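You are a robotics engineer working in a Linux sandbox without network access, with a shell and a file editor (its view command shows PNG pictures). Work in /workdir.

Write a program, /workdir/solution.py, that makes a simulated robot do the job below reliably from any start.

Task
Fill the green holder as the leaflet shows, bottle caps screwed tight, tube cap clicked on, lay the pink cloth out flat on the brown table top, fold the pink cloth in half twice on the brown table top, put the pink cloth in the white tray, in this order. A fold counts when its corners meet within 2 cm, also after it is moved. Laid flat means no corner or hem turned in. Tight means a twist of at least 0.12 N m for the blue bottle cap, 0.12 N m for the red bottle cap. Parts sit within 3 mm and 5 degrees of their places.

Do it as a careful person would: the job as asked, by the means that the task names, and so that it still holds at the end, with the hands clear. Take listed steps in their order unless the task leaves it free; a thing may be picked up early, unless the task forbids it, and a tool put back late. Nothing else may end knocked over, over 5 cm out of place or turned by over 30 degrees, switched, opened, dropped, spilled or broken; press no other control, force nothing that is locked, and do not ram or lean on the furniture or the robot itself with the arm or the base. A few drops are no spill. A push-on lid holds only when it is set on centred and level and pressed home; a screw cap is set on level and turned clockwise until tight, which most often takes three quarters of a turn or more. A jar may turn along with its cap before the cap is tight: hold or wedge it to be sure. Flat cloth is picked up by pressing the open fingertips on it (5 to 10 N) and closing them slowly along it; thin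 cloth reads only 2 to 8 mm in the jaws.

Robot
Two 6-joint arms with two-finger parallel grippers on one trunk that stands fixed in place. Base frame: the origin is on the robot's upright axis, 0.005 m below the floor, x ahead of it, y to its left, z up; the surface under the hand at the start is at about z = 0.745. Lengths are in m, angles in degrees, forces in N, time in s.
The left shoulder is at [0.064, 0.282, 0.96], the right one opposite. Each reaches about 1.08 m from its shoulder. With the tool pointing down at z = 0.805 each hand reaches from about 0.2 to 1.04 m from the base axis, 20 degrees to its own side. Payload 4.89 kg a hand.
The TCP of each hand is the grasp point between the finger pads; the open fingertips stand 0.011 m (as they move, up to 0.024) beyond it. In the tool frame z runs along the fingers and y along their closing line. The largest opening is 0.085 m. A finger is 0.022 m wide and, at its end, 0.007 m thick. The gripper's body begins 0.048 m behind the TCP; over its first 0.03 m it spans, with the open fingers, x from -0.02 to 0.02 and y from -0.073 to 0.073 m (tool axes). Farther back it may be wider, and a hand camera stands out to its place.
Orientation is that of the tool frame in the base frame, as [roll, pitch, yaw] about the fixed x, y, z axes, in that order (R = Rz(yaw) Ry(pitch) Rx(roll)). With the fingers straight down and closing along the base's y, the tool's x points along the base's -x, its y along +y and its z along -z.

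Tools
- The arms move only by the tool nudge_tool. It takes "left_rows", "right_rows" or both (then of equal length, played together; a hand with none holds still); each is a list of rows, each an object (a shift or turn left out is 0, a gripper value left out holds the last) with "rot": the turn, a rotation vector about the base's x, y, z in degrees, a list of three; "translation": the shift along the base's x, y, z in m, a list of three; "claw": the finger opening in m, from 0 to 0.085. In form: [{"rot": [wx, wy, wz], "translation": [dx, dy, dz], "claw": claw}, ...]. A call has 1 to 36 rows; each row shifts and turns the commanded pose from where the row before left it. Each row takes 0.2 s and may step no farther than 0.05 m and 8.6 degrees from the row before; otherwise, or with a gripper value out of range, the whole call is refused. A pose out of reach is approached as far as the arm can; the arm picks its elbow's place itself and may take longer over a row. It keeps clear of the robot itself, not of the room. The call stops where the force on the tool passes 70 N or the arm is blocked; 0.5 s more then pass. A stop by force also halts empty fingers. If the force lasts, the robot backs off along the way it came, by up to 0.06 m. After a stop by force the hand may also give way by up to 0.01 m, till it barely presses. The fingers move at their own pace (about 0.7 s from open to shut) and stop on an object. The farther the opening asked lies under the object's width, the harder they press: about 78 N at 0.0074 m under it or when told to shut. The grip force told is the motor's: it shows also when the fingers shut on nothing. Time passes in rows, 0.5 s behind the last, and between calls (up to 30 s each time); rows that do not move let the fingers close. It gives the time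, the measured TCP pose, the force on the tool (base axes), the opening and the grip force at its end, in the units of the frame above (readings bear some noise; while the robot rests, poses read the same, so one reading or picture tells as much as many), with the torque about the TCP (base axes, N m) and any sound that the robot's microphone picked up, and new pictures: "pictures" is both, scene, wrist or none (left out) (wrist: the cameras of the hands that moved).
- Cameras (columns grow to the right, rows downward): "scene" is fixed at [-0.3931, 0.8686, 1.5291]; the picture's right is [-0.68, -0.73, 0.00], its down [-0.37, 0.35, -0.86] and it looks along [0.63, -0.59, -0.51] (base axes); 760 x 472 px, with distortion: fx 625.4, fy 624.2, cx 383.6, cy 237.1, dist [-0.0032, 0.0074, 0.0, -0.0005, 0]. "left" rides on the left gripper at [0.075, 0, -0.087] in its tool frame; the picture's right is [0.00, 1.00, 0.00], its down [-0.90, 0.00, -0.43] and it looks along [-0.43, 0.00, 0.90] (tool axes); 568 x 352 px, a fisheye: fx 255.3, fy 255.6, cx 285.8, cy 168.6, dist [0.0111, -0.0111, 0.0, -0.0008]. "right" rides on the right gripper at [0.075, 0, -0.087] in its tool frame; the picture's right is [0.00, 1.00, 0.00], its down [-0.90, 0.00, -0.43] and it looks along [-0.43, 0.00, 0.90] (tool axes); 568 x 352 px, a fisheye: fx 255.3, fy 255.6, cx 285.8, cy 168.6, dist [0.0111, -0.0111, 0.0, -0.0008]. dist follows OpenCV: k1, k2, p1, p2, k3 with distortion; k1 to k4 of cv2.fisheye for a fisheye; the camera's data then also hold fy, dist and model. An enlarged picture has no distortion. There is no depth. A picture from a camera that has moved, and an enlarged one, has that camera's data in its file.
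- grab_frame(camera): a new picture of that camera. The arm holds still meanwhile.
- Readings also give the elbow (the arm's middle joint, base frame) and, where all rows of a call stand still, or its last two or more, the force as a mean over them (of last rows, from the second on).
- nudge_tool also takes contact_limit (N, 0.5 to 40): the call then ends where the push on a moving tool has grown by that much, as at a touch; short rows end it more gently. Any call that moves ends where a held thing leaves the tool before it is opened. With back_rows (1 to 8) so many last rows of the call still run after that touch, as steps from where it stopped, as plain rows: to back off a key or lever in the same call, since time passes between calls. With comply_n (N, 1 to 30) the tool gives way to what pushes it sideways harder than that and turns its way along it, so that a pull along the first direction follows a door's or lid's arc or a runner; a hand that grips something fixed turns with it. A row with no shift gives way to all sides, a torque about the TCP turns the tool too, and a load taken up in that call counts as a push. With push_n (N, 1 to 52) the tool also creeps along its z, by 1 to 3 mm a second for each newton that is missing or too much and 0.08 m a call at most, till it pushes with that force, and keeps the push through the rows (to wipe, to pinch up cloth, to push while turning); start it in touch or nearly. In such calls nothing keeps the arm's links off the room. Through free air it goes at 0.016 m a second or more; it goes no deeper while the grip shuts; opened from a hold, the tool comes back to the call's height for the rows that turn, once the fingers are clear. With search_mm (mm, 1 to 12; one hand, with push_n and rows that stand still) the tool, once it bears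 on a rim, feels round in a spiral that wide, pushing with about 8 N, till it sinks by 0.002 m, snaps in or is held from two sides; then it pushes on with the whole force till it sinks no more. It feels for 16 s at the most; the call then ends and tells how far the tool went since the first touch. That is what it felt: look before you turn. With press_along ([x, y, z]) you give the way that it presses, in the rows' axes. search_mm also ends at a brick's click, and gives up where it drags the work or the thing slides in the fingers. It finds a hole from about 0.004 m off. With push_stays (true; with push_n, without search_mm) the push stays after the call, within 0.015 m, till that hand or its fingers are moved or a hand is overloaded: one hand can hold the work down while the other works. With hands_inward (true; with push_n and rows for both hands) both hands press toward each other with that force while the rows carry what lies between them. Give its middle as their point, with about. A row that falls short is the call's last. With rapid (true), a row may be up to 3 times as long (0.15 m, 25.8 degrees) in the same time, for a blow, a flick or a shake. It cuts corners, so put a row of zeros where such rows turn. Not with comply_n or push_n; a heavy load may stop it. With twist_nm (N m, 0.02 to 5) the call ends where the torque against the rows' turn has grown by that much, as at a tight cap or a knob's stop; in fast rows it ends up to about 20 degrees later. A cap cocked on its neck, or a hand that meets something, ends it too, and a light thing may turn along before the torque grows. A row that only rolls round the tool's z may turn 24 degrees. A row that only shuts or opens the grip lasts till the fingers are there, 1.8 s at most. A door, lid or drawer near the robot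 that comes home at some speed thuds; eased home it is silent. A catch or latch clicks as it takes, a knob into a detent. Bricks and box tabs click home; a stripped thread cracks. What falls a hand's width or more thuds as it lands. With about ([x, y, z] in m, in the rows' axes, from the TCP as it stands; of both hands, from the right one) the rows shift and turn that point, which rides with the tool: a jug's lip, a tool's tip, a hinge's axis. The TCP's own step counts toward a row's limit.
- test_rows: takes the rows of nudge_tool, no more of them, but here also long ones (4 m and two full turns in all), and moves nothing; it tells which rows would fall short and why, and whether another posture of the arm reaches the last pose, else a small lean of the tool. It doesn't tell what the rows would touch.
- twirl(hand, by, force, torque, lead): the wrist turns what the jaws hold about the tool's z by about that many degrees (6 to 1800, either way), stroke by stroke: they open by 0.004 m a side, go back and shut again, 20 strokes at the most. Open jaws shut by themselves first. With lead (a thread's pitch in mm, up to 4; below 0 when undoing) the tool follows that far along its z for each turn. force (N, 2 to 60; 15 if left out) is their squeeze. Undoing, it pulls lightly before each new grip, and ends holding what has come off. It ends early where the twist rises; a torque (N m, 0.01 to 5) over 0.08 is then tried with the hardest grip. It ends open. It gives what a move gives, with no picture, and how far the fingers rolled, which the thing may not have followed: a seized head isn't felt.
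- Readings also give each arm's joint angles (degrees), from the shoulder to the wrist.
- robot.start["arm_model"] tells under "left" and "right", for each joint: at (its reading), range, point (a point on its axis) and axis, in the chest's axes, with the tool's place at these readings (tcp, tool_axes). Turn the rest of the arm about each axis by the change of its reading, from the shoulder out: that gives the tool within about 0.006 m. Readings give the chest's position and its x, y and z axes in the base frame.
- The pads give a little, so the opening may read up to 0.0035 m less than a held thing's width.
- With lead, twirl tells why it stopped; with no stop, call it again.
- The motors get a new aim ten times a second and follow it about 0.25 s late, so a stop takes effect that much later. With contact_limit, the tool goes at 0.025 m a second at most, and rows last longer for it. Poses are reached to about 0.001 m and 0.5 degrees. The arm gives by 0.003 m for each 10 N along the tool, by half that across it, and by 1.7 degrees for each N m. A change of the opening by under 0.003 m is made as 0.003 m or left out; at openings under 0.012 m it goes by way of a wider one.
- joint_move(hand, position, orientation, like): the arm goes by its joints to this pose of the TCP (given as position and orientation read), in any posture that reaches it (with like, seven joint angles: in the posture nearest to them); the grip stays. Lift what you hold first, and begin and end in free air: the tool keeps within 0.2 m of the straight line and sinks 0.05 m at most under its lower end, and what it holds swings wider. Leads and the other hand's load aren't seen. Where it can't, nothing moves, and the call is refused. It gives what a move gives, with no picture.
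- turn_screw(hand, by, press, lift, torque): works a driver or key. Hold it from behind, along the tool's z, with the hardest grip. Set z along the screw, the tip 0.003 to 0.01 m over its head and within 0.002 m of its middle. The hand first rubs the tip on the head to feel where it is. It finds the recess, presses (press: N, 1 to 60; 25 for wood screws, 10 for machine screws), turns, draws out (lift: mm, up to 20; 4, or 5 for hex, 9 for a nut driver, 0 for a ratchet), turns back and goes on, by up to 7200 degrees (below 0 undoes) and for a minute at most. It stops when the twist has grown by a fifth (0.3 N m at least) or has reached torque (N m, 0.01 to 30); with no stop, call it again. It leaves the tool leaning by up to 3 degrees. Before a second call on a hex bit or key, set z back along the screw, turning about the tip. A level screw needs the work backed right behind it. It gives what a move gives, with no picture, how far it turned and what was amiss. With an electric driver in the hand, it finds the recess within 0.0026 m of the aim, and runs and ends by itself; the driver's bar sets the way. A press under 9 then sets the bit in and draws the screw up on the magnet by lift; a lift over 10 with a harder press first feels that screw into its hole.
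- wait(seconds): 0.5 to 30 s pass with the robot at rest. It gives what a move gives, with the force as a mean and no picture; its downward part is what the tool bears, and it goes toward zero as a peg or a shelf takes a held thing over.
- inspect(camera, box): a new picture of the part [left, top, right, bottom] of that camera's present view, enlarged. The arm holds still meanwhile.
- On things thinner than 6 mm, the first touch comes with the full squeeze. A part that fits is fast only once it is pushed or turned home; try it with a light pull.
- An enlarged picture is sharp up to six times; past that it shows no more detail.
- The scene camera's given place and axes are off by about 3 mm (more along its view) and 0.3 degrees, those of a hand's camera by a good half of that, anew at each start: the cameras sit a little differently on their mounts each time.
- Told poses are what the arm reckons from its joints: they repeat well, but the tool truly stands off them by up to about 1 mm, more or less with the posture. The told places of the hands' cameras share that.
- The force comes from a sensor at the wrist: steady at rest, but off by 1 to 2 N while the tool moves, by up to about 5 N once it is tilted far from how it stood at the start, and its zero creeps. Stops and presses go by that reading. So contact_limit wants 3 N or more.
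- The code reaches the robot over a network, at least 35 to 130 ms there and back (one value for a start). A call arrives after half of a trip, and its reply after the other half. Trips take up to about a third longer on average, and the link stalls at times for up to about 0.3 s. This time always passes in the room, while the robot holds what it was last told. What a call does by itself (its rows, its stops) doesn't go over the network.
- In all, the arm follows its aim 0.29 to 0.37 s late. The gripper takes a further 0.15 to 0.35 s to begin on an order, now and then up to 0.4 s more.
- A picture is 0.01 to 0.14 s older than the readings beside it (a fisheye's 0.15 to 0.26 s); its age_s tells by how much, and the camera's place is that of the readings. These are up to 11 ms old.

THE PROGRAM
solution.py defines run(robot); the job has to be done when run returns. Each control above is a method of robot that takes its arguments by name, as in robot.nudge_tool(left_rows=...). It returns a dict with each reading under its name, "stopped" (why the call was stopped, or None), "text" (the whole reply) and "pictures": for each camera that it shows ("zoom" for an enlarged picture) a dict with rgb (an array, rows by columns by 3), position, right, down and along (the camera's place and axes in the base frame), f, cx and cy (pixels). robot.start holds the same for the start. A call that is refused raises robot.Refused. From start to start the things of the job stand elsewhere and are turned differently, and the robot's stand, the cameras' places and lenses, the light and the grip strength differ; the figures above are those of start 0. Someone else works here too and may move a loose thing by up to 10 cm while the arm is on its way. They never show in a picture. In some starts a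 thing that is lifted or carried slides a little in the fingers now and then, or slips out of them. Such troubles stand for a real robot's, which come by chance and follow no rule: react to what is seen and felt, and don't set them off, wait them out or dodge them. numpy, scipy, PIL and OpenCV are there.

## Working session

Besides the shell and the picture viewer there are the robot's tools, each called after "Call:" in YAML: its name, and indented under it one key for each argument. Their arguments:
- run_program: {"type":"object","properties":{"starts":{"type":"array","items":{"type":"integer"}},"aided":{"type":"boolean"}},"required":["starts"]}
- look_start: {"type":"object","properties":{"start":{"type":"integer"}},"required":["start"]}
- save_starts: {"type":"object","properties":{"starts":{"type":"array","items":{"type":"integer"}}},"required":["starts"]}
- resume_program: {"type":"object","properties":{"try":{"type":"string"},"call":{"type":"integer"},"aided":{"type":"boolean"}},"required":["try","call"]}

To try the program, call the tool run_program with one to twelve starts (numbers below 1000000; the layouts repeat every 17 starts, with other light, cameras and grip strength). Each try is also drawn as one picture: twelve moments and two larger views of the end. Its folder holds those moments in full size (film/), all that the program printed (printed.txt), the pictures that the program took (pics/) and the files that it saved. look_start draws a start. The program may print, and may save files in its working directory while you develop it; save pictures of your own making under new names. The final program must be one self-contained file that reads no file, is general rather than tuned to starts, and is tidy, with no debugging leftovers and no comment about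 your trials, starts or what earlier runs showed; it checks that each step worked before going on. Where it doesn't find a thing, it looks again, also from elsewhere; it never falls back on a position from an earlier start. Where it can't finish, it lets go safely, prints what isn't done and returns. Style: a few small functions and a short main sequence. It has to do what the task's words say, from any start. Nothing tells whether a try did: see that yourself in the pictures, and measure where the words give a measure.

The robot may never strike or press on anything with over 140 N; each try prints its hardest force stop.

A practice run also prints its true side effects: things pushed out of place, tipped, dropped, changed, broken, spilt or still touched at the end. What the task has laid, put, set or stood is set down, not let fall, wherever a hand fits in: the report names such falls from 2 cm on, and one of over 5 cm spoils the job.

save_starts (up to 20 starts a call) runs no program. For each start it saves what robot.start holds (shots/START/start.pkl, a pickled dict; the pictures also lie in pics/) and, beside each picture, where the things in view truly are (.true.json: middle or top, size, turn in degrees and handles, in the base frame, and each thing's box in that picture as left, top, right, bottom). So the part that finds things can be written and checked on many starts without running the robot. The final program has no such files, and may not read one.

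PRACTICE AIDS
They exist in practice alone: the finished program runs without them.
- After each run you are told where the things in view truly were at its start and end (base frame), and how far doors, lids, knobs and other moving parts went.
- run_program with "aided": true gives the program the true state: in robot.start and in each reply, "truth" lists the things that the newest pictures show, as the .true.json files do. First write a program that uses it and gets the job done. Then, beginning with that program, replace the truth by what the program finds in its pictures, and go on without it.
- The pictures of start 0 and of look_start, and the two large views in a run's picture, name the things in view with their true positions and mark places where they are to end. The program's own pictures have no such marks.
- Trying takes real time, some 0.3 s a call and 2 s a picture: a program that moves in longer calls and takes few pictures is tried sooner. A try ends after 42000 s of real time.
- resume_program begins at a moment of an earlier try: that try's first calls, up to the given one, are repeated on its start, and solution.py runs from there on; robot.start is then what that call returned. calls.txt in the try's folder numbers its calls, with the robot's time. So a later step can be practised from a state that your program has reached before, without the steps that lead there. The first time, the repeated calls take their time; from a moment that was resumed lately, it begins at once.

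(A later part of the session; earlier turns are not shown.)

```bash
cd /workdir && cat src/40_scene.py
```

```text
# ---------------------------------------------------------------- the things and the holder

def turned(*profile):
    """Sections of a round body from (z, radius) pairs."""
    return [(z, r, r, r) for z, r in profile]


def rounded(a, b, height, r):
    """Sections of a box with rounded edges."""
    steps = ((0, 1), (0.3 * r, 0.3), (r, 0), (height - r, 0), (height - 0.3 * r, 0.3), (height, 1))
    return [(z, a - r * inset, b - r * inset, r * (1 - inset) + 0.1) for z, inset in steps]


def distance_to(sections, points):
    """About how far points (in the body's frame) are outside a body."""
    z, *sizes = np.array(sections, float).T / 1000
    a, b, r = (np.interp(points[:, 2], z, size) for size in sizes)
    corner = abs(points[:, :2]) - np.c_[a - r, b - r]
    out = np.c_[norm(np.maximum(corner, 0)) + np.minimum(corner.max(axis=1), 0) - r,
                np.maximum(z[0] - points[:, 2], points[:, 2] - z[-1])]
    return norm(np.maximum(out, 0)) + np.minimum(out.max(axis=1), 0)


class Thing:
    """A loose part: convex bodies round its z axis, from its foot up, and where it was seen last.

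    It is held at the height hold (mm). A dark end is not fitted; it only tells which way the thing lies.
    """

    def __init__(self, name, colours, bodies, hold, dark_end=None):
        self.name, self.colours, self.hold = name, colours, hold / 1000
        self.bodies, self.dark_end = bodies + [dark_end] * bool(dark_end), dark_end
        self.solids = [solid(body) for body in bodies]
        self.corners = np.concatenate([solid(body) for body in self.bodies])
        self.points = np.concatenate([spread(solid(body)) for body in self.bodies])
        self.half = np.array(bodies[0])[:, 1:3].max(axis=0) / 1000
        self.round, self.height = np.ptp(self.half) < 0.002, self.corners[:, 2].max()
        self.pose, self.home = None, False

    @property
    def upright(self):
        return self.pose.R[2, 2] > 0.97

    def mask(self, view):
        return cv2.morphologyEx(np.uint8(view.mask(*self.colours)), cv2.MORPH_CLOSE, np.ones((3, 3), np.uint8))

    def fit(self, view, pose, freedom, sunk=-1.0):
        """Fit its outline, leaving out what is behind the fingers or sunk in a pocket."""
        def outline(at):
            pairs = silhouette(view, at, self.solids)
            return pairs[pairs[:, 0, 2] > sunk]
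        return fit(view, self.mask(view), outline, pose, freedom, shadow(view, view.tool, fingers(view.opening)))

    def rests(self):
        """The ways it can lie on a level surface."""
        sides = [turn(X, 90)] + [turn(Y, 90)] * (not self.round)
        for R in [np.eye(3)] + sides:
            for yaw in range(0, 1 if self.round and R[2, 2] > 0.5 else 360, 12):
                yield Pose(Z * -np.min(self.corners @ R[2]), turn(Z, yaw) @ R)

    def shows(self, view, colour, points):
        spots = view.pixels(points)
        return sample(view.mask(colour), spots[None]).mean() if view.holds(spots).all() else 0.0

    def end_seen(self, view, pose):
        """How well a dark end shows where this pose puts it."""
        if not self.dark_end:
            return 1.0
        return self.shows(view, "black", pose(np.outer(np.linspace(0.8, 0.95, 6) * self.height, Z)))


def make_things():
    neck = [turned((61.5, 7.5), (70.5, 7.5), (74.5, 3.6)), turned((74, 3.7), (81, 1.9))]
    screw_cap = [turned((0, 11.3), (19.3, 11.3), (22.7, 9.6))]
    return {thing.name: thing for thing in (
        Thing("cleaner bottle", ("white", "blue", "teal"), [rounded(19, 12, 62, 4)] + neck, 47),
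        Thing("anti-static bottle", ("white", "red", "orange"), [rounded(15, 11, 62, 4)] + neck, 47),
        Thing("block", ("teal",), [rounded(14, 20, 52.4, 3)], 41),
        Thing("blower", ("orange",), [turned((0, 11), (7, 17), (34, 19), (46, 17), (60, 4.5))], 40,
              turned((60, 4.5), (92, 1.7))),
        Thing("tube", ("purple",), [turned((0, 11), (61, 11)), turned((61, 8.4), (66, 7.8), (72, 3.4))], 48),
        Thing("brush", ("yellow",), [[(0, 6.2, 5.4, 4), (2, 8, 7, 5.5), (75, 8, 7, 5.5)]], 64, turned((75, 6.5), (115, 7.5))),
        Thing("blue cap", ("blue",), screw_cap, 14),
        Thing("red cap", ("red",), screw_cap, 14),
        Thing("tube cap", ("white",), [turned((0, 11.4), (15.8, 11.4))], 13))}


# The holder's frame lies in the middle of its top, with the labelled front toward -x.
HOLDER = [(-26, 31, 126, 0), (0, 31, 126, 0)]
POCKETS = {"cleaner bottle": (98, 12.7, 19.7, 0), "anti-static bottle": (52, 11.7, 15.7, 0),
           "brush": (18, 8.7, 8.7, 8.7), "tube": (-12, 11.7, 11.7, 11.7),
           "blower": (-54, 19.7, 19.7, 19.7), "block": (-101, 20.7, 14.7, 0)}
POCKET_DEPTH = 0.022
TABLE_FROM_HOLDER = Pose([0.059, -0.315, -0.026])
LEAFLET_FROM = 0.02
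ANY_PLACE = (0.01, 0.01, 0, 0, 0, 10)


def holder_rims():
    loops = [solid(HOLDER[1:])[::-1]] + [solid([(0, *size)], Y * y / 1000) for y, *size in POCKETS.values()]
    return np.concatenate([around(loop, loop, 0.002) for loop in loops])


def fit_holder(view, pose, freedom, hidden=0, reach=0.005):
    green = view.mask("green")
    top = green & (view.light > np.percentile(view.light[green], 75) - 0.4) if green.any() else green
    rims = holder_rims()
    rims = rims[view.holds(view.pixels(pose(rims[:, 0])))]
    hidden = hidden | shadow(view, view.tool, fingers(view.opening))
    return fit(view, top, lambda _: rims, pose, freedom, hidden, reach)


def find_holder(view, height):
    """The holder's pose, from the green patch that its rims fit best; None if there is none."""
    found = []
    for patch in outlines(view.mask("green"), 800)[:3]:
        middle, sides, angle = cv2.minAreaRect(np.float32(view.on_plane(patch, height)[:, :2]))
        for yaw in np.array([0, 180]) + angle + 90 * (sides[0] > sides[1]):
            guess = Pose(at_height(middle, height), turn(Z, yaw))
            found.append(fit_holder(view, guess, (0.01, 0.01, 0.015, 0, 0, 3), reach=0.012))
    pose, share = max(found, key=lambda each: each[1], default=(None, 0))
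    return pose if share > 0.55 else None


class Scene:
    """What is known of the table: its frame, the holder, the things and the cloth."""

    def __init__(self, holder):
        self.holder, self.table = holder, holder @ TABLE_FROM_HOLDER
        self.z = self.table.p[2]
        self.things, self.cloth = make_things(), None

    def known(self, but=None):
        return [thing for thing in self.things.values() if thing.pose and thing is not but]

    def covered(self, view, but=None):
        return shadow(view, Pose(), [thing.pose(solid(body)) for thing in self.known(but) for body in thing.bodies])

    def bare(self, view):
        """The pixels that show the table top in front of the leaflet."""
        area = [self.table([x, y, 0]) for x in (-0.36, LEAFLET_FROM) for y in (-0.22, 0.59)]
        return shadow(view, Pose(), [np.array(area)])

    def search(self, view, thing):
        """The resting pose that best explains a patch of the thing's colours, with how well it does."""
        mask = thing.mask(view) & self.bare(view) & ~self.covered(view, thing)
        mask = cv2.morphologyEx(mask, cv2.MORPH_OPEN, np.ones((3, 3), np.uint8))
        seen, guesses = np.concatenate(thing.solids), []
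        for patch in outlines(mask, (0.012 * view.f / (view.camera.p[2] - self.z)) ** 2):
            hull = cv2.convexHull(np.float32(patch))
            for rest in thing.rests():
                pose = rest.shifted(at_height(view.on_plane(patch.mean(axis=0), self.z)[0], self.z))
                for _ in range(2):
                    drawn = cv2.convexHull(np.float32(view.pixels(pose(seen))))
                    middles = view.on_plane([middle_of(hull), middle_of(drawn)], pose(seen)[:, 2].mean())
                    pose = pose.shifted(middles[0] - middles[1])
                drawn = cv2.convexHull(np.float32(view.pixels(pose(seen))))
                both = cv2.intersectConvexConvex(hull, drawn)[0]
                overlap = both / (cv2.contourArea(hull) + cv2.contourArea(drawn) - both)
                guesses.append((overlap * (0.7 + 0.3 * thing.end_seen(view, pose)), pose))
        guesses.sort(key=lambda guess: -guess[0])
        fits = [thing.fit(view, pose, ANY_PLACE) for overlap, pose in guesses[:5] if overlap > 0.45]
        fits = [(pose, share * (0.7 + 0.3 * thing.end_seen(view, pose))) for pose, share in fits]
        return max(fits, key=lambda each: each[1] + 0.1 * each[0].R[2, 2], default=(None, 0.0))

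    def update(self, view):
        """Check the loose things that should be in a view, and search it for those that are missing."""
        loose = [thing for thing in self.things.values() if not thing.home]
        for thing in loose:
            if thing.pose and view.holds(view.pixels(thing.pose(thing.corners)), 8).all():
                pose, share = thing.fit(view, thing.pose, ANY_PLACE)
                thing.pose = pose if share > 0.6 else None
        for thing in loose:
            if not thing.pose:
                pose, share = self.search(view, thing)
                thing.pose = pose if share > 0.6 else None

    def clearance(self, points, but=None):
        """How near points come to the holder, the leaflet and the things."""
        low = points[points[:, 2] < self.z + 0.15]
        x, y, z = self.table.inv()(points).T
        gaps = [np.maximum.reduce([LEAFLET_FROM + 0.4 * z - x, -0.12 - y, z - 0.28]).min()]
        for pose, bodies in [(self.holder, [HOLDER])] + [(each.pose, each.bodies) for each in self.known(but)]:
            near = pose.inv()(low[norm(low - pose.p) < 0.16])
            gaps += [distance_to(body, near).min() for body in bodies if len(near)]
        return min(gaps)


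def middle_of(polygon):
    moments = cv2.moments(polygon)
    return np.array([moments["m10"], moments["m01"]]) / max(moments["m00"], 1e-9)
```

```bash
cd /workdir && cat src/50_kit.py exp/e7.py exp/k0.py
```

```text
# ---------------------------------------------------------------- filling the holder

HAND = "left"
CAPS = {"blue cap": "cleaner bottle", "red cap": "anti-static bottle", "tube cap": "tube"}
CAP_SEAT = 0.062
TIGHT = 0.2
OVERHEAD = 0.135


@dataclass
class Grip:
    """A way to take a thing: the tool in the thing's frame, the width held and the opening to come with."""
    tool: Pose
    width: float
    opening: float


def travel(rig, scene, goal, held=None, **options):
    """Up, across and down: the empty hand over everything, a held thing no higher than the way asks."""
    start, points = rig.pose(HAND), hand_points(round(max(rig.width(HAND), options.get("claw", 0)), 2))
    if held:
        points = np.r_[points, (start.inv() @ held.pose)(held.points)]
    for height in scene.z + np.arange(0.04 if held else OVERHEAD, 0.2, 0.015):
        up, over = (pose.shifted(Z * max(0, height - pose(points)[:, 2].min())) for pose in (start, goal))
        way = [rig.arm[HAND].between(up, over, share) for share in np.linspace(0, 1, 21)]
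        way = [pose.shifted(Z * max(0, height - pose(points)[:, 2].min())) for pose in way]
        if not held or min(scene.clearance(pose(points), held) for pose in way) > 0.01:
            break
    stopped = rig.follow({HAND: way + [goal]}, step=0.035 if held else 0.045, rest=2, **options)
    if held:
        held.pose = rig.pose(HAND) @ start.inv() @ held.pose
    if stopped:
        raise Trouble("the hand was stopped on its way: " + stopped)


def look_at(rig, scene, target, radius, height):
    travel(rig, scene, viewpoint(rig.arm[HAND], target, height))
    return picture(rig, HAND, ring(target, radius))


def find_scene(rig):
    """Find the holder from high up, then measure it, and with it the table, from close by."""
    height = rig.pose(HAND).p[2] + 0.12
    for spot in ([0.68, 0.27], [0.78, 0.15], [0.6, 0.4], [0.6, 0.05]):
        target = np.r_[spot, 0.77]
        rig.move(HAND, viewpoint(rig.arm[HAND], target, height - target[2]), rest=2)
        holder = find_holder(picture(rig, HAND, ring(target, 0.3)), target[2])
        if holder:
            view = look_at(rig, Scene(holder), holder.p, 0.15, 0.22)
            holder, share = fit_holder(view, holder, (0.005, 0.005, 0.01, 0, 0, 2))
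            if share > 0.55:
                return Scene(holder)
    raise Trouble("the green holder was not found")


def survey(rig, scene, wanted):
    """Look over the table, from further places as long as a wanted thing is missing."""
    for number, spot in enumerate(((-0.17, 0.4), (-0.17, 0.12), (-0.1, 0.28), (-0.25, 0.28), (-0.05, 0.5), (-0.1, 0.0))):
        if number >= 2 and all(thing.pose for thing in wanted):
            break
        scene.update(look_at(rig, scene, scene.table([*spot, 0]), 0.21, 0.36))


def locate(rig, scene, thing):
    """See a thing and its neighbours from straight above."""
    for _ in range(3):
        if not thing.pose:
            survey(rig, scene, [thing])
        if thing.pose:
            middle = thing.pose(Z * thing.height / 2)
            scene.update(look_at(rig, scene, at_height(middle, scene.z), 0.13, 0.26))
        if thing.pose and norm(thing.pose(Z * thing.height / 2) - middle) < 0.03:
            return
    raise Trouble(f"the {thing.name} was not found")


def grips(thing):
    """Ways to take a thing where it is, with level jaws across its axis and the fingertips off its support."""
    axis, support = thing.pose.R[:, 2], thing.pose(thing.corners)[:, 2].min()
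    if abs(axis[2]) > 0.7:
        closings = [thing.pose.R @ level(spin) for spin in range(0, 360, 15 if thing.round else 90)]
    else:
        closings = [side * np.cross(axis, Z) for side in (1, -1)]
    for closing, lean in itertools.product(closings, (0, 15, -15, 30, -30, 45, -45, 60)):
        closing = unit(at_height(closing, 0))
        width = 2 * (thing.half[0] if thing.round else thing.half @ abs(closing @ thing.pose.R)[:2])
        tool = hand_down(thing.pose(Z * thing.hold), heading(closing) + 90, lean)
        tool = tool.shifted(tool.R[:, 2] * (0.01 - fingertip(width)))
        tool = tool.shifted(Z * max(0, support + 0.002 - tool(np.concatenate(pads(round(width, 3))))[:, 2].min()))
        for room in (0.018, 0.01):
            yield Grip(thing.pose.inv() @ tool, width, width + room)


def backed_off(tool, thing):
    """The tool drawn back along its z till the fingertips are clear of the thing's top."""
    local = (tool.inv() @ thing.pose)(thing.corners)
    between = local[abs(local[:, 0]) < 0.025, 2].min(initial=0.01)
    return tool.shifted(tool.R[:, 2] * (between - 0.034))


def room_for(rig, scene, thing, tool, opening):
    """The clearance of the hand at a pose and on its way there; negative if it is out of reach."""
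    way = [tool.shifted(-tool.R[:, 2] * back) for back in (0, 0.025, 0.05)]
    points = hand_points(round(opening, 3))
    if tool(points)[:, 2].min() < scene.z + 0.001 or not all(map(rig.arm[HAND].reaches, way + [way[-1].shifted(Z * 0.04)])):
        return -1.0
    return min(scene.clearance(pose(points), thing) for pose in way)


def plan(rig, scene, thing, goals):
    """The grip and goal pose that leave the hand most room and least lean; None if it fits nowhere."""
    rated = {}

    def rate(tool, opening):
        key = (*tool.p.round(3), *tool.R.round(2).ravel(), round(opening, 3))
        if key not in rated:
            room = room_for(rig, scene, thing, tool, opening)
            lean = np.degrees(np.arccos(min(-tool.R[2, 2], 1)))
            rated[key] = (min(room, 0.008) - lean * 1e-4 - lean ** 2 * 4e-6 - abs(rig.arm[HAND].roll(tool)) * 1e-5
                          if room > 0.001 else -np.inf)
        return rated[key]

    options = [(rate(thing.pose @ grip.tool, grip.opening) + (grip.opening - 1.6 * grip.width) / 3, grip)
               for grip in grips(thing)]
    best, chosen = -np.inf, None
    for taking, grip in sorted(options, key=lambda option: -option[0]):
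        for goal in goals if taking + 0.008 > best else ():
            score = taking + rate(goal @ grip.tool, grip.width + 0.008)
            if score > best:
                best, chosen = score, (grip, goal)
    return chosen


def near_view(rig, *clouds):
    points = np.concatenate(clouds)
    return picture(rig, HAND, points + unit(points - points.mean(axis=0)) * 0.012)


def pick(rig, scene, thing, grip):
    """Hover, check that the thing is still there, and take it."""
    travel(rig, scene, backed_off(thing.pose @ grip.tool, thing), claw=grip.opening)
    pose, share = thing.fit(near_view(rig, thing.pose(thing.corners)), thing.pose, (0.002, 0.002, 0, 0, 0, 2))
    if share < 0.4:
        raise Trouble(f"the {thing.name} is no longer where it was")
    thing.pose = pose
    rig.follow({HAND: [backed_off(pose @ grip.tool, thing)]})
    if rig.follow({HAND: [pose @ grip.tool]}, step=0.005, contact_limit=5):
        raise Trouble(f"the fingers met something at the {thing.name}")
    rig.settle(HAND, pose @ grip.tool)
    rig.grip([HAND], grip.width - 0.004)
    if not holding(rig, grip):
        raise Trouble(f"the {thing.name} is not in the jaws")
    tool = rig.pose(HAND)
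    thing.pose = pose.shifted(tool.R[:, 1] * ((tool.p - pose(Z * thing.hold)) @ tool.R[:, 1]))


def holding(rig, grip):
    return abs(rig.width(HAND) - grip.width) < 0.0045 and rig.reading[HAND + "_grip_force"] > 6


def move_held(rig, thing, goal, **options):
    """Bring a held thing straight to a pose, and keep track of it."""
    held = rig.pose(HAND).inv() @ thing.pose
    stopped = rig.follow({HAND: [goal @ held.inv()]}, **options)
    thing.pose = rig.pose(HAND) @ held
    return stopped


def let_go(rig, thing, opening):
    rig.grip([HAND], opening)
    rig.follow({HAND: [backed_off(rig.pose(HAND), thing)]}, step=0.012)


def goals_of(scene, thing):
    """The poses in which a thing is home: a box either way round, a round thing turned any way."""
    if thing.name in CAPS:
        home = Pose(scene.things[CAPS[thing.name]].pose(Z * CAP_SEAT), scene.holder.R)
    else:
        home = scene.holder @ Pose([0, POCKETS[thing.name][0] / 1000, -POCKET_DEPTH], turn(Z, -90))
    spins = range(0, 360, 15 if thing.round else 180)
    return [home @ Pose(R=turn(Z, spin)) for spin in spins]


def line_up(rig, scene, thing, goal, above):
    """Hold the thing over its place, going by the holder as the hand sees it from there."""
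    view = near_view(rig, thing.pose(thing.corners), ring(at_height(goal.p, scene.holder.p[2]), 0.05))
    seen, share = fit_holder(view, scene.holder, (0.002, 0.002, 0.0005, 0, 0, 0), scene.covered(view))
    goal = goal.shifted((seen.p - scene.holder.p) * (share > 0.4))
    move_held(rig, thing, goal.shifted(Z * above))
    return goal


def lower_home(rig, thing, goal, slack):
    """Lower a held thing till it sits; feel for the opening if it lands on the rim."""
    move_held(rig, thing, goal.shifted(-Z * 0.003), step=0.003, contact_limit=8)
    if thing.pose.p[2] > goal.p[2] + slack:
        held = rig.pose(HAND).inv() @ thing.pose
        rig.rows({HAND: [{}] * 3}, push_n=12, search_mm=4, press_along=[0, 0, -1])
        thing.pose = rig.pose(HAND) @ held
    if thing.pose.p[2] > goal.p[2] + slack:
        raise Trouble(f"the {thing.name} does not go in")


def install(rig, scene, thing):
    """Take a thing from the table and set it in its pocket or on its neck."""
    locate(rig, scene, thing)
    chosen = plan(rig, scene, thing, goals_of(scene, thing))
    if not chosen:
        raise Trouble(f"the hand has no room to take the {thing.name}")
    grip, goal = chosen
    above = 0.007 + (scene.things[CAPS[thing.name]].height - CAP_SEAT if thing.name in CAPS else POCKET_DEPTH)
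    pick(rig, scene, thing, grip)
    travel(rig, scene, goal.shifted(Z * above) @ thing.pose.inv() @ rig.pose(HAND), thing)
    goal = line_up(rig, scene, thing, goal, above)
    lower_home(rig, thing, goal, 0.008)
    return grip, goal
def run(robot):
    rig=Rig(robot)
    for h in HANDS: log(calibrate(rig,h),rig.mount[h].p)
    rig.move('right',hand_down([0.45,-0.45,1.05],180))
    scene=find_scene(rig); log('z',scene.z)
    survey(rig,scene,list(scene.things.values()))
    log('missing',[n for n,th in scene.things.items() if not th.pose])
    for n in ('cleaner bottle','anti-static bottle','blue cap','red cap','brush','tube','tube cap','blower','block'):
        th=scene.things[n]
        grip,goal=install(rig,scene,th); log('SEAT',n,(th.pose.p-goal.p)*1000)
        if n in('blue cap','red cap'):
            r=rig.call('twirl',hand='left',by=1300,force=15,torque=0.2,lead=3.0); log('TWIRL',r['stopped'],r.get('fingers rolled'))
        if n=='tube cap':
            r=rig.call('nudge_tool',left_rows=[{}]*8,push_n=25,press_along=[0,0,-1])
            rig.call('grab_frame',camera='left'); tr(rig,th,'p25')
            r=rig.call('nudge_tool',left_rows=[{}]*8,push_n=50,press_along=[0,0,-1])
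        let_go(rig,th,grip.width+0.008); th.home=True; th.pose=goal
        rig.call('wait',seconds=.5); near_view(rig,th.pose(th.corners)); rig.call('grab_frame',camera='left'); tr(rig,th,'home')
    look_at(rig,scene,scene.holder.p,.15,.26)
NAMES={'cleaner bottle':'cleaner dropper bottle','anti-static bottle':'anti-static dropper bottle','block':'teal polishing block','blower':'orange dust blower','tube':'purple swab tube','brush':'yellow dusting brush','blue cap':'blue bottle cap','red cap':'red bottle cap','tube cap':'white tube cap'}
def ps(p): return f"{np.round(p.p*1000,1).tolist()} z{np.round(p.R[:,2],3).tolist()} yaw{heading(p.R[:,0]):.1f}" if p else None
_tfit=Thing.fit
def _tf(self,view,pose,freedom,**kw):
    r=_tfit(self,view,pose,freedom,**kw)
    if freedom!=ANY_PLACE: log('  FIT',self.name,'v',view.id,f'{r[1]:.2f}','d',np.round((r[0].p-pose.p)*1000,1),np.round(rotvec(r[0].R@pose.R.T),1))
    return r
Thing.fit=_tf
_fh=fit_holder
def fit_holder(view,pose,*a,**kw):
    r=_fh(view,pose,*a,**kw); log('  FIT holder v',view.id,f'{r[1]:.2f}','d',np.round((r[0].p-pose.p)*1000,1)); return r
_plan=plan
def plan(rig,scene,thing,goals):
    t=time.process_time(); r=_plan(rig,scene,thing,goals)
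    if r:
        g,goal=r; a,b=thing.pose@g.tool,goal@g.tool
        log('PLAN',thing.name,ps(thing.pose),f'w{g.width:.3f} o{g.opening:.3f}','take',ps(a),f'{room_for(rig,scene,thing,a,g.opening):.4f}','put',ps(b),f'{room_for(rig,scene,thing,b,g.width+.008):.4f}',f'{time.process_time()-t:.1f}s')
    return r
def tr(rig,thing,tag=''):
    t=truth(rig,NAMES[thing.name])
    log('TRUE',tag,thing.name,t and (t['centre'],t['yaw'],t['tilt'],t['foot_top_z']),'mine',thing.pose and (thing.pose(Z*thing.height/2),ps(thing.pose)))
_lu=line_up
def line_up(rig,scene,thing,goal,above):
    r=_lu(rig,scene,thing,goal,above); rig.call('grab_frame',camera='left'); t=truth(rig,NAMES[thing.name])
    if t: log('INHAND',thing.name,'true-mine',np.round((t['centre']-thing.pose(Z*thing.height/2))*1000,1),'tilt',t['tilt'],'yaw',t['yaw'],'w',rig.width('left'))
    return r
_seen=set()
_c2=Rig.call
def _keys(self,control,**kw):
    r=_c2(self,control,**kw); new=set(r)-_seen
    if _seen and new: log('NEWKEYS',{k:r[k] for k in new if k not in('pictures','truth')})
    _seen.update(r); return r
Rig.call=_keys
```

```bash
cd /workdir && cat exp/dbg.py exp/cl.py exp/e3.py src/60_cloth.py dev.py; cat b.sh lg.sh; ls runs | tail; ls shots | tr '\n' ' '
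```

```text
# ---------------------------------------------------------------- dev helpers
import pickle, time, sys
np.set_printoptions(precision=4,suppress=True,linewidth=200)
_log=open('log.txt','w'); _t0=time.time(); _n=[0]
def log(*a):
    print(f'[{_n[0]}]',*a,file=_log,flush=True)
_call=Rig.call
def _logged(self,control,**kw):
    r=_call(self,control,**kw); _n[0]+=1
    extra=[l for l in r['text'].split('\n') if not l.startswith(('left_','right_','chest','time','left joints','right joints','truth')) and 'has an f, cx' not in l]
    if control not in('inspect','grab_frame'):
        hs=[h for h in HANDS if h+'_rows' in kw or kw.get('hand')==h] or HANDS
        o={k:v for k,v in kw.items() if not k.endswith('_rows')}
        log('   ',f"t={r['time']} w={time.time()-_t0:.0f}",control[:5],o or '',*[f"{h[0]}:{r[h+'_position']} {r[h+'_orientation']} F{r[h+'_wrist_force']} T{r[h+'_wrist_torque']} w{r[h+'_gripper_width']} g{r[h+'_grip_force']}" for h in hs],[e[:150] for e in extra] or '')
    return r
Rig.call=_logged
def truth(rig,name):
    for t in rig.reading.get('truth',[]):
        if t['name']==name: return t
def cloth_truth(rig,T=None,tag=''):
    t=truth(rig,'pink cloth')
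    if t: log('CLOTH',tag,(np.round(T.inv()(t['own_corners']),3).tolist() if T else t['own_corners']),t['lies_open'],t['top_z'])
    return t
def true_table(rig):
    for cam in ('right','left','scene',None):
        t=truth(rig,'white tray')
        if t: break
        rig.call('grab_frame',camera=cam)
    R=turn(Z,t['yaw']+90)
    return Pose(np.r_[t['centre'][:2],t['foot_top_z'][0]]+R@[0.15,0.33,0],R)
MOUNT0=Pose([0.075,0,-0.087],np.c_[[0,1,0],unit([-0.9026,0,-0.4305]),unit([-0.4305,0,0.9026])])
def looking(cam_pos,along,right):
    a=unit(along); r=np.array(right,float); r=unit(r-a*(r@a))
    return Pose(cam_pos,np.c_[r,np.cross(a,r),a])@MOUNT0.inv()
def zoom(rig,h,box=(150,40,420,250),name=None):
    z=rig.call('inspect',camera=h,box=list(box))['pictures']['zoom']
    if name: cv2.imwrite(name+'.png',z['rgb'][...,::-1])
    return z
_views=[]
_vinit=View.__init__
def _vsave(self,rig,hand,pic):
    browns=dict(rig.browns)
    _vinit(self,rig,hand,pic)
    d=dict(hand=hand,pic={k:(np.array(v) if k=='rgb' else v) for k,v in pic.items()},reading={k:v for k,v in rig.reading.items() if k not in('pictures','arm_model')},call=_n[0]+0,browns=browns,mount={h:(m.p,m.R) for h,m in rig.mount.items()})
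    self.id=len(_views); _views.append(0)
    d['pic']['rgb']=cv2.imencode('.png',d['pic']['rgb'])[1]
    pickle.dump(d,open(f'view{self.id:03d}.pkl','wb'))
View.__init__=_vsave
_k=[0]
def see(rig,T,h,centre,height=0.42,rad=0.21,tag=''):
    rig.move(h,viewpoint(rig.arm[h],centre,height),claw=OPEN)
    v=picture(rig,h,ring(centre,rad)); o=cloth_in(v,T.p[2]); cloth_truth(rig,T,tag)
    draw(v,o,T,tag); return o
def draw(v,o,T,tag):
    im=np.ascontiguousarray(v.rgb[...,::-1]).astype(np.uint8)
    if o:
      for c in o.corners:
        for r in c.runs: cv2.polylines(im,[v.pixels(r).round().astype(np.int32)],False,(0,255,0) if c.flaw<2.5 else (255,100,0),1)
        u=v.pixels(c.p).round().astype(int); cv2.circle(im,tuple(map(int,u)),4,(0,0,255),1); cv2.putText(im,f'{c.flaw:.1f}',(int(u[0])+5,int(u[1])),0,0.4,(0,255,255))
      log('  outline',tag,'area',round(o.area/SIDE**2,3),[(T.inv()(c.p)[:2].round(3).tolist(),round(c.angle),round(c.blunt*1000,1),[len(r) for r in c.runs]) for c in o.corners[:5]])
    cv2.imwrite(f'c{_k[0]:02d}_{tag}.png',im); _k[0]+=1
def reachable(rig,h,p,side,z0):
    for lean in (0,-10,10,-20,20,-30,30):
        if all(rig.arm[h].reaches(hand_down(at_height(p,z0+dz),side,lean)) for dz in (0.02,0.1)): return lean
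    log('UNREACHABLE',h,p); return 0
def epinch(rig,z0,grips,w=0.04,n=3,push=7):
    stops={}
    for h,(p,side,*ln) in grips.items():
        lean=ln[0] if ln else reachable(rig,h,p,side,z0)
        low=0.0275*np.cos(np.radians(lean))+0.011*np.sin(np.radians(abs(lean)))
        pose=hand_down(at_height(p,z0+low),side,lean)
        pose=pose.shifted(at_height(-0.022*pose.R[:,2]+0.011*np.sign(lean)*pose.R[:,0],0))
        stops[h]=(pose.shifted([0,0,0.07]),pose)
    rig.move_both(stops,claw=w)
    rig.rows({h:[{},{},{}]+[{'claw':float(x)} for x in np.linspace(w,0,n+1)[1:]]+[{},{}] for h in grips},push_n=push)
    rig.follow({h:[rig.pose(h).shifted([0,0,0.02])] for h in grips},step=0.01)
def erelease(rig,hands,w=0.04):
    rig.grip(hands,w)
    rig.follow({h:[rig.pose(h).shifted([0,0,0.08])] for h in hands},step=0.03)
def park(rig,T,h):
    rig.move(h,rig.pose(h).shifted([0,0,max(0,T.p[2]+0.2-rig.pose(h).p[2])]),hand_down([0.5,0.42 if h=='left' else -0.45,T.p[2]+0.3],180))
def pair(T,x,y,half,z,inward,a):
    """both hands on a line along the table's y; camera sides given in table headings"""
    return {h:hand_down(T([x,y+s*half,z]),a+(-s*inward)) for h,s in (('left',1),('right',-1))}
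def play(rig,keys,**kw):
    return rig.move_both({h:[k[h] for k in keys] for h in HANDS},**kw)
def run(robot):
    rig=Rig(robot)
    T=true_table(rig); a=heading(T.R[:,0]); z0=T.p[2]
    park(rig,T,'left')
    o=see(rig,T,'right',T([-0.08,-0.02,0]),tag='start',height=0.36)
    c=o.corners[0]
    epinch(rig,z0,{'right':(c.p+c.inward*0.02,heading(c.inward))})
    side=a+90
    rig.move('right',hand_down(T([-0.17,-0.03,0.44]),side),rest=4)
    rig.follow({'right':[hand_down(T([-0.19,-0.03-0.33*s,0.44-0.38*s]),side) for s in np.linspace(0,1,20)[1:]]},step=0.03)
    o=see(rig,T,'left',T([-0.19,-0.06,0]),tag='kite',height=0.36)
    A=rig.pose('right').p
    tip=max(o.corners,key=lambda c:norm(c.p-A)); run=max(tip.runs,key=len); n=min(len(run)-15,80)
    B=run[n]; d=unit(at_height(A-B,0)); log('tip dist',norm(tip.p-A),n)
    epinch(rig,z0,{'left':(B+d*0.02,heading(d))})
    half=(np.hypot(SIDE,SIDE-n/1000)-0.04-0.012)/2
    play(rig,[pair(T,-0.2,-0.03,half-0.02,0.2,90,a),pair(T,-0.3,-0.03,half,0.3,90,a),pair(T,-0.40,-0.03,half,0.28,90,a)],rest=2,pictures='scene'); cloth_truth(rig,T,'hang')
    play(rig,[pair(T,-0.39,-0.03,half,0.07,90,a),pair(T,-0.2,-0.03,half,0.05,90,a),pair(T,-0.075,-0.03,half,0.03,90,a)],step=0.03)
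    erelease(rig,['left'])
    o=see(rig,T,'left',T([-0.18,0.0,0]),tag='tri',height=0.40)
    A=rig.pose('right').p
    cs=[c for c in o.corners if 0.22<norm(at_height(c.p-A,0))<0.29]
    c=min(cs,key=lambda c:(c.p-A)@T.R[:,0]+0.01*c.flaw)
    epinch(rig,z0,{'left':(c.p+c.inward*0.02,heading(c.inward))})
    half=0.122
    play(rig,[pair(T,-0.15,-0.03,half-0.015,0.25,45,a),pair(T,-0.1,-0.03,half,0.34,45,a)],rest=3,pictures='scene'); cloth_truth(rig,T,'hang')
    play(rig,[pair(T,-0.03,-0.03,half,0.31,45,a),pair(T,-0.3,-0.03,half,0.04,45,a),pair(T,-0.315,-0.03,half,0.027,45,a)],step=0.03)
    erelease(rig,HANDS)
    park(rig,T,'left')
    o=see(rig,T,'right',T([-0.18,-0.03,0]),tag='flat1')


# ---------------------------------------------------------------- the cloth's outline

SIDE = 0.28


@dataclass
class Corner:
    """A pointed place of the outline, with the straight stretches that leave it."""
    p: np.ndarray
    inward: np.ndarray
    angle: float
    blunt: float
    runs: tuple

    @property
    def flaw(self):
        return abs(self.angle - 90) / 12 + self.blunt / 0.002 + sum(0.025 / (len(run) * 0.001) for run in self.runs) / 2


class Outline:
    """The cloth's edge as seen from above: anticlockwise points a millimetre apart."""

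    def __init__(self, points):
        if np.sum(np.cross(points, np.roll(points, -1, axis=0))[:, 2]) < 0:
            points = points[::-1]
        loop = ndimage.gaussian_filter1d(points, 1.0, axis=0, mode="wrap")
        loop = np.r_[loop, loop[:1]]
        run = np.r_[0, np.cumsum(norm(np.diff(loop, axis=0)))]
        self.points = np.stack([np.interp(np.arange(0, run[-1], 0.001), run, axis) for axis in loop.T], axis=1)
        moments = cv2.moments(np.float32(self.points[:, :2] * 1000))
        self.area = moments["m00"] * 1e-6
        self.centre = np.r_[np.array([moments["m10"], moments["m01"]]) / moments["m00"] / 1000, points[0, 2]]
        self.corners = self.find_corners()

    def find_corners(self):
        ahead, behind = (unit(np.roll(self.points, n, axis=0) - self.points) for n in (-14, 14))
        bend = 180 - np.degrees(np.arctan2(np.cross(ahead, behind)[:, 2], np.sum(ahead * behind, axis=1))) % 360
        peaks = np.flatnonzero((bend > 40) & (bend == ndimage.maximum_filter1d(bend, 21, mode="wrap")))
        return sorted((self.corner_at(index) for index in peaks), key=lambda corner: corner.flaw)

    def corner_at(self, index):
        legs = [self.points[(index + way * np.arange(320)) % len(self.points)] for way in (1, -1)]
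        ways = [unit(leg[18:26].mean(axis=0) - leg[4:12].mean(axis=0)) for leg in legs]
        feet = [leg[4:26].mean(axis=0) for leg in legs]
        along = np.linalg.lstsq(np.c_[ways[0], -ways[1]], feet[1] - feet[0], rcond=None)[0]
        blunt = norm(self.points - feet[0] - along[0] * ways[0]).min()
        point = feet[0] + along[0] * ways[0] if blunt < 0.004 else self.points[index]
        angle = np.degrees(np.arccos(np.clip(ways[0] @ ways[1], -1, 1)))
        return Corner(point, unit(ways[0] + ways[1]), angle, blunt, tuple(straight_part(leg) for leg in legs))


def straight_part(leg):
    """The start of a stretch of outline, up to its first kink or clear bend."""
    index = np.arange(16, len(leg) - 10)
    before, after = unit(leg[index] - leg[index - 10]), unit(leg[index + 10] - leg[index])
    overall = unit(leg[index] - leg[0])
    ends = (np.sum(before * after, axis=1) < np.cos(np.radians(24))) | (np.sum(overall * after, axis=1) < np.cos(np.radians(32)))
    return leg[:index[ends.argmax()] + 5] if ends.any() else leg


def cloth_in(view, z):
    pink = cv2.morphologyEx(view.mask("pink").astype(np.uint8), cv2.MORPH_OPEN, np.ones((3, 3), np.uint8))
    found = outlines(pink, 400)
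    return Outline(view.on_plane(found[0], z + 0.002)) if found else None
import glob,pickle,sys
for _f in sorted(glob.glob('/workdir/src/*.py')): exec(compile(open(_f).read(),_f,'exec'))
np.set_printoptions(precision=4,suppress=True,linewidth=200)
_start=pickle.load(open('/workdir/shots/0/start.pkl','rb'))
class FakeRobot: start=_start
def load(f,rig=None,mount=False):
    d=pickle.load(open(f,'rb')); rig=rig or Rig(FakeRobot); rig.reading.update(d['reading'])
    if mount: rig.mount.update({h:Pose(*m) for h,m in d['mount'].items()})
    rig.browns=dict(d.get('browns',{}))
    d['pic']['rgb']=cv2.imdecode(d['pic']['rgb'],1)
    v=View(rig,d['hand'],d['pic']); v.truth={t['name']:t for t in d['reading'].get('truth',[])}; v.call=d['call']; v.rig=rig
    return v
def bgr(v): return np.ascontiguousarray(v.rgb[...,::-1]).astype(np.uint8)
PAL=np.array([[60,90,120],[255,255,255],[200,160,255],[0,255,255],[0,128,255],[0,0,255],[200,0,150],[255,0,0],[160,160,0],[0,200,0],[0,0,0]],np.uint8)
def montage(ims,cols,out,w=None):
    if w: ims=[cv2.resize(i,(w,w*i.shape[0]//i.shape[1]),interpolation=cv2.INTER_AREA) for i in ims]
    ims=ims+[np.zeros_like(ims[0])]*(-len(ims)%cols)
    cv2.imwrite(out,np.vstack([np.hstack(ims[i:i+cols]) for i in range(0,len(ims),cols)]))
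#!/bin/bash
cd /workdir; cat src/*.py exp/dbg.py "$@" > solution.py; python3 -m py_compile solution.py; date
#!/bin/bash
# lg.sh run [pattern] : log lines without plain calls
grep -vE '^\[[0-9]+\]     t=' runs/$1/log.txt | cut -c1-${2:-260}
010_start7
011_start0
011_start45
011_start7
012_start0
013_start0
014_start0
014_start16
014_start22
014_start7
0 1 10 1000 11 12 123456 13 14 15 16 17 18 19 2 3 34 4 5 5003 51 6 7 77777 8 9 999999 
```

```bash
cd /workdir && for s in 0 16; do echo == $s; grep -v NEWKEYS runs/014_start$s/log.txt | tail -32 | cut -c1-260; done
```

```text
== 0
[131] PLAN tube cap [551.7, 164.3, 745.5] z[0.0, 0.0, 1.0] yaw-11.0 w0.023 o0.041 take [551.7, 164.3, 772.9] z[0.0, 0.0, -1.0] yaw169.0 0.0311 put [678.6, 222.3, 839.2] z[0.0, 0.0, -1.0] yaw109.9 0.0065 2.9s
[132]     t=312.2 w=338 nudge  l:[0.5509, 0.1642, 0.7967] [-179.6, 0.1, 169.1] F[0.1, 0.5, 0.9] T[-0.08, 0.02, 0.0] w0.0409 g0.0 
[133]   FIT tube cap v 31 1.00 d [ 0.3 -0.4  0. ] [ 0.   0.  -0.1]
[134]     t=313.4 w=340 nudge  l:[0.5522, 0.1642, 0.7967] [179.7, -0.1, 169.1] F[0.2, 0.6, 0.6] T[-0.1, 0.03, -0.01] w0.0409 g0.0 
[135]     t=315.1 w=341 nudge {'contact_limit': 5} l:[0.553, 0.1635, 0.7728] [179.7, -0.1, 169.1] F[0.2, 0.4, 0.8] T[-0.06, 0.03, 0.02] w0.0409 g0.0 
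[136]     t=316.1 w=342 nudge  l:[0.5514, 0.1636, 0.7727] [-179.6, 0.1, 168.6] F[0.3, 0.9, 0.6] T[-0.14, 0.03, -0.01] w0.0409 g0.1 
[137]     t=317.0 w=343 nudge  l:[0.5524, 0.1641, 0.7727] [179.8, 0.0, 169.0] F[-0.2, -0.2, 0.7] T[0.01, -0.03, 0.0] w0.0409 g0.0 
[138]     t=318.0 w=343 nudge  l:[0.5524, 0.1641, 0.7728] [179.9, 0.0, 169.0] F[-0.1, -0.1, 0.6] T[0.0, -0.03, 0.0] w0.0409 g0.0 
[139]     t=320.2 w=345 nudge  l:[0.5522, 0.1643, 0.7736] [179.9, 0.0, 169.0] F[-0.1, 0.9, 0.8] T[-0.15, -0.02, 0.0] w0.0223 g30.0 
[140]     t=323.9 w=350 nudge  l:[0.6782, 0.2222, 0.8569] [-179.8, 0.0, 110.1] F[-0.3, 0.4, 0.4] T[-0.08, -0.04, 0.0] w0.0223 g30.3 
[141]   FIT holder v 32 0.58 d [ 0.1 -1.3 -0.1]
[142]     t=324.9 w=352 nudge  l:[0.6784, 0.2209, 0.8568] [179.8, -0.3, 109.6] F[0.0, 0.6, 0.7] T[-0.12, 0.0, -0.02] w0.0223 g30.1 
[143] INHAND tube cap true-mine [-1.4  0.9 -0.6] tilt 0 yaw -171.0 w 0.0223
[144]     t=327.4 w=355 nudge {'contact_limit': 8} l:[0.6784, 0.2209, 0.8412] [180.0, 0.4, 110.1] F[-0.2, 0.9, 1.5] T[-0.08, -0.02, -0.02] w0.0223 g30.1 ["stopped in row 7 (left hand): the force on the tool changed by as much as was asked; the commanded pose n
[144] SEAT tube cap [-0.3145 -0.1752  1.4045]
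[145]     t=329.7 w=359 nudge {'push_n': 25, 'press_along': [0, 0, -1]} l:[0.6792, 0.2209, 0.8387] [179.6, 0.5, 110.1] F[-1.6, 1.6, 23.6] T[0.01, 0.1, -0.02] w0.0229 g29.7 
[146] TRUE p25 tube cap ([0.679, 0.222, 0.82], -173.0, 0, [0.812, 0.828]) mine (array([0.6784, 0.2209, 0.821 ]), '[678.4, 220.8, 813.1] z[-0.001, 0.007, 1.0] yaw-70.0')
[147]     t=332.1 w=363 nudge {'push_n': 50, 'press_along': [0, 0, -1]} l:[0.68, 0.2199, 0.8049] [179.7, 0.5, 110.0] F[-3.5, 0.0, 23.5] T[-0.11, 0.08, -0.02] w0.022 g24.2 
[148]     t=333.9 w=365 nudge  l:[0.6798, 0.2199, 0.8048] [179.8, 0.5, 110.0] F[-0.6, 0.9, 1.4] T[-0.15, -0.07, 0.0] w0.0307 g0.0 
[149]     t=335.7 w=367 nudge  l:[0.6781, 0.2211, 0.853] [179.7, 0.5, 110.0] F[0.2, 0.5, 0.8] T[-0.07, 0.03, -0.01] w0.0307 g0.1 
[150]     t=336.7 w=367 wait {'seconds': 0.5} l:[0.6782, 0.2211, 0.853] [179.8, 0.5, 110.0] F[0.2, 0.8, 0.5] T[-0.12, 0.03, -0.01] w0.0307 g0.1 r:[0.4503, -0.4499, 1.0496] [180.0, 0.3, 180.0] F[0.4, 0.3, 0.7] T[-0.04, 0.04, 0.01] w0.0853 g0.0 
[152] TRUE home tube cap ([0.678, 0.223, 0.82], -175.0, 0, [0.812, 0.828]) mine (array([0.6787, 0.221 , 0.8196]), '[678.7, 221.0, 811.7] z[0.0, 0.0, 1.0] yaw-70.1')
[153]     t=340.1 w=371 nudge  l:[0.5406, 0.0551, 0.9081] [-179.9, -8.7, -179.7] F[0.0, 0.3, 0.9] T[-0.06, -0.02, -0.01] w0.0307 g0.1 
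[154] PLAN blower [479.3, 54.4, 745.5] z[0.0, 0.0, 1.0] yaw0.5 w0.038 o0.056 take [479.3, 54.4, 798.6] z[0.0, 0.0, -1.0] yaw150.5 0.0791 put [682.3, 181.3, 802.6] z[0.0, 0.0, -1.0] yaw109.9 0.0091 1.2s
[155]     t=343.7 w=375 nudge  l:[0.4789, 0.0543, 0.8714] [180.0, 0.1, 150.3] F[0.2, 0.1, 1.1] T[-0.03, 0.03, -0.01] w0.056 g0.0 
[156]   FIT blower v 35 0.85 d [-0.5 -0.4  0. ] [ 0.   0.  -0.7]
[157]     t=344.8 w=377 nudge  l:[0.479, 0.0543, 0.8715] [180.0, 0.1, 149.8] F[0.0, 0.3, 0.6] T[-0.05, -0.02, -0.01] w0.056 g0.1 
[158]     t=348.5 w=380 nudge {'contact_limit': 5} l:[0.4792, 0.0539, 0.7975] [180.0, 0.1, 149.8] F[0.0, 0.1, 0.6] T[-0.03, 0.0, -0.01] w0.056 g0.1 
[159]     t=349.5 w=381 nudge  l:[0.4785, 0.0546, 0.7986] [179.9, -0.4, 149.8] F[0.4, 0.0, 0.9] T[-0.01, 0.06, -0.01] w0.056 g0.0 
[160]     t=350.4 w=381 nudge  l:[0.4784, 0.0531, 0.7987] [180.0, 0.1, 149.8] F[0.0, 0.0, 0.8] T[-0.02, 0.0, -0.02] w0.056 g0.0 
[161]     t=351.4 w=382 nudge  l:[0.4792, 0.054, 0.7988] [180.0, 0.1, 149.8] F[0.1, 0.2, 0.9] T[-0.04, 0.02, -0.01] w0.056 g0.1 
[162]     t=352.9 w=384 nudge  l:[0.4792, 0.0539, 0.7992] [179.9, 0.1, 149.3] F[0.2, 0.4, 2.1] T[-0.06, 0.02, -0.01] w0.0351 g5.4 
== 16
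[139] PLAN tube cap [720.4, 143.6, 749.0] z[0.0, 0.0, 1.0] yaw6.3 w0.023 o0.041 take [720.4, 143.6, 776.4] z[0.0, 0.0, -1.0] yaw156.3 0.0158 put [843.7, 282.7, 842.5] z[0.0, 0.0, -1.0] yaw-102.6 0.0065 1.6s
[140]     t=302.5 w=322 nudge  l:[0.7207, 0.144, 0.7997] [-179.8, -0.1, 156.4] F[0.5, -0.1, 0.9] T[0.01, 0.07, 0.01] w0.0409 g0.1 
[141]   FIT tube cap v 35 1.00 d [0.2 0.2 0. ] [ 0.  0. -0.]
[142]     t=303.6 w=324 nudge  l:[0.7205, 0.1441, 0.8009] [-179.8, -0.1, 156.4] F[0.6, 0.0, 1.2] T[-0.01, 0.08, 0.0] w0.0409 g0.1 
[143]     t=305.3 w=325 nudge {'contact_limit': 5} l:[0.72, 0.1434, 0.7763] [179.8, 0.0, 156.4] F[0.4, -0.7, 1.6] T[0.09, 0.05, 0.02] w0.0409 g0.0 
[144]     t=306.2 w=326 nudge  l:[0.7213, 0.1435, 0.7763] [179.8, 0.0, 155.9] F[0.2, -0.5, 0.8] T[0.06, 0.02, 0.01] w0.0409 g0.1 
[145]     t=307.1 w=327 nudge  l:[0.7206, 0.1442, 0.7763] [-179.7, -0.1, 156.4] F[0.3, -0.3, 0.8] T[0.04, 0.02, 0.01] w0.0409 g0.0 
[146]     t=308.1 w=327 nudge  l:[0.72, 0.1435, 0.7763] [179.8, 0.0, 156.4] F[0.3, -0.7, 1.2] T[0.08, 0.04, 0.01] w0.0409 g0.1 
[147]     t=309.6 w=329 nudge  l:[0.72, 0.1434, 0.7763] [179.8, 0.0, 156.4] F[0.4, -0.5, 1.0] T[0.07, 0.07, 0.02] w0.0229 g25.2 
[148]     t=314.1 w=334 nudge  l:[0.8438, 0.2826, 0.859] [-179.9, 0.5, -102.9] F[0.0, -0.8, 0.1] T[0.1, 0.0, 0.02] w0.0229 g25.2 
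[149]   FIT holder v 36 0.63 d [0.5 0.4 0.4]
[150]     t=315.1 w=336 nudge  l:[0.844, 0.2827, 0.8605] [179.6, -0.5, -102.3] F[0.3, -1.0, 1.6] T[0.13, 0.04, 0.0] w0.0229 g24.8 
[151] INHAND tube cap true-mine [0.1 0.1 0.9] tilt 1 yaw 136.0 w 0.0229
[152]     t=317.3 w=339 nudge {'contact_limit': 8} l:[0.8442, 0.2822, 0.8436] [179.9, -0.1, -102.3] F[-0.8, -1.1, 8.1] T[0.08, 0.12, 0.01] w0.0229 g24.7 
[152] SEAT tube cap [ 0.0216 -0.5221  0.8673]
[153]     t=319.7 w=342 nudge {'push_n': 25, 'press_along': [0, 0, -1]} l:[0.8452, 0.2821, 0.8387] [-179.8, 0.0, -102.3] F[-3.6, -0.8, 22.0] T[0.09, 0.07, 0.02] w0.0229 g25.6 
[154] TRUE p25 tube cap ([0.845, 0.282, 0.825], 137.0, 0, [0.817, 0.833]) mine (array([0.8443, 0.2826, 0.8242]), '[844.3, 282.5, 816.3] z[-0.001, 0.002, 1.0] yaw107.5')
[155]     t=322.0 w=346 nudge {'push_n': 50, 'press_along': [0, 0, -1]} l:[0.8448, 0.2829, 0.7993] [180.0, 0.0, -102.3] F[-6.6, 0.5, 23.9] T[0.05, 0.2, 0.01] w0.022 g17.7 ['heard: snap']
[156]     t=324.2 w=348 nudge  l:[0.8447, 0.2829, 0.7993] [179.9, 0.0, -102.3] F[0.4, -0.1, 0.7] T[0.01, 0.06, 0.03] w0.0307 g0.0 
[157]     t=326.1 w=350 nudge  l:[0.8445, 0.2828, 0.8536] [179.9, 0.0, -102.3] F[-0.2, -0.5, 0.2] T[0.08, -0.02, 0.01] w0.0307 g0.1 
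[158]     t=327.2 w=350 wait {'seconds': 0.5} l:[0.8444, 0.2828, 0.8537] [179.9, 0.0, -102.3] F[0.3, -0.3, 0.3] T[0.05, 0.04, 0.01] w0.0307 g0.0 r:[0.4501, -0.4496, 1.05] [180.0, 0.3, -179.9] F[0.1, -0.6, -0.3] T[0.09, 0.03, -0.01] w0.0853 g0.0 
[160] TRUE home tube cap ([0.845, 0.282, 0.824], 136.0, 0, [0.816, 0.832]) mine (array([0.8443, 0.2831, 0.8234]), '[844.3, 283.1, 815.5] z[0.0, 0.0, 1.0] yaw107.4')
[161]     t=330.7 w=354 nudge  l:[0.8481, 0.4989, 0.9119] [179.9, -8.1, 179.8] F[-0.2, -1.2, 0.8] T[0.17, -0.03, -0.02] w0.0307 g0.1 
[162] PLAN blower [788.1, 499.5, 749.0] z[0.0, 0.0, 1.0] yaw-4.8 w0.038 o0.056 take [788.1, 499.5, 802.1] z[0.0, 0.0, -1.0] yaw-169.8 0.0411 put [845.5, 240.4, 806.1] z[0.0, 0.0, -1.0] yaw122.4 0.0090 2.1s
[163]     t=334.7 w=360 nudge  l:[0.7879, 0.4997, 0.875] [-179.8, -0.4, -169.7] F[-0.2, -0.7, 0.8] T[0.11, -0.03, 0.0] w0.056 g0.1 
[164]   FIT blower v 39 0.71 d [-1.2 -0.1  0. ] [ 0.   0.  -0.7]
[165]     t=335.8 w=361 nudge  l:[0.7874, 0.499, 0.8749] [179.8, 0.1, -170.8] F[0.4, -0.7, 0.9] T[0.1, 0.06, 0.0] w0.056 g0.1 
[166]     t=339.5 w=364 nudge {'contact_limit': 5} l:[0.7876, 0.499, 0.8018] [179.8, 0.0, -170.3] F[0.0, -0.2, 0.3] T[0.03, 0.0, 0.02] w0.056 g0.1 
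[167]     t=340.4 w=364 nudge  l:[0.7869, 0.4997, 0.8017] [-179.8, 0.4, -170.3] F[-0.2, -0.8, 0.5] T[0.12, -0.02, 0.02] w0.056 g0.1 
[168]     t=341.4 w=365 nudge  l:[0.7871, 0.4998, 0.8019] [-179.9, -0.3, -170.8] F[0.0, -0.2, 0.9] T[0.02, 0.02, 0.0] w0.056 g0.2 
[169]     t=342.3 w=366 nudge  l:[0.7868, 0.4987, 0.8024] [179.8, 0.0, -170.3] F[0.3, -0.5, 0.8] T[0.06, 0.04, 0.02] w0.056 g0.0 
[170]     t=343.6 w=367 nudge  l:[0.7868, 0.4987, 0.8027] [179.8, 0.1, -170.3] F[0.2, -0.1, 1.8] T[0.08, 0.01, 0.02] w0.0348 g2.8 
```

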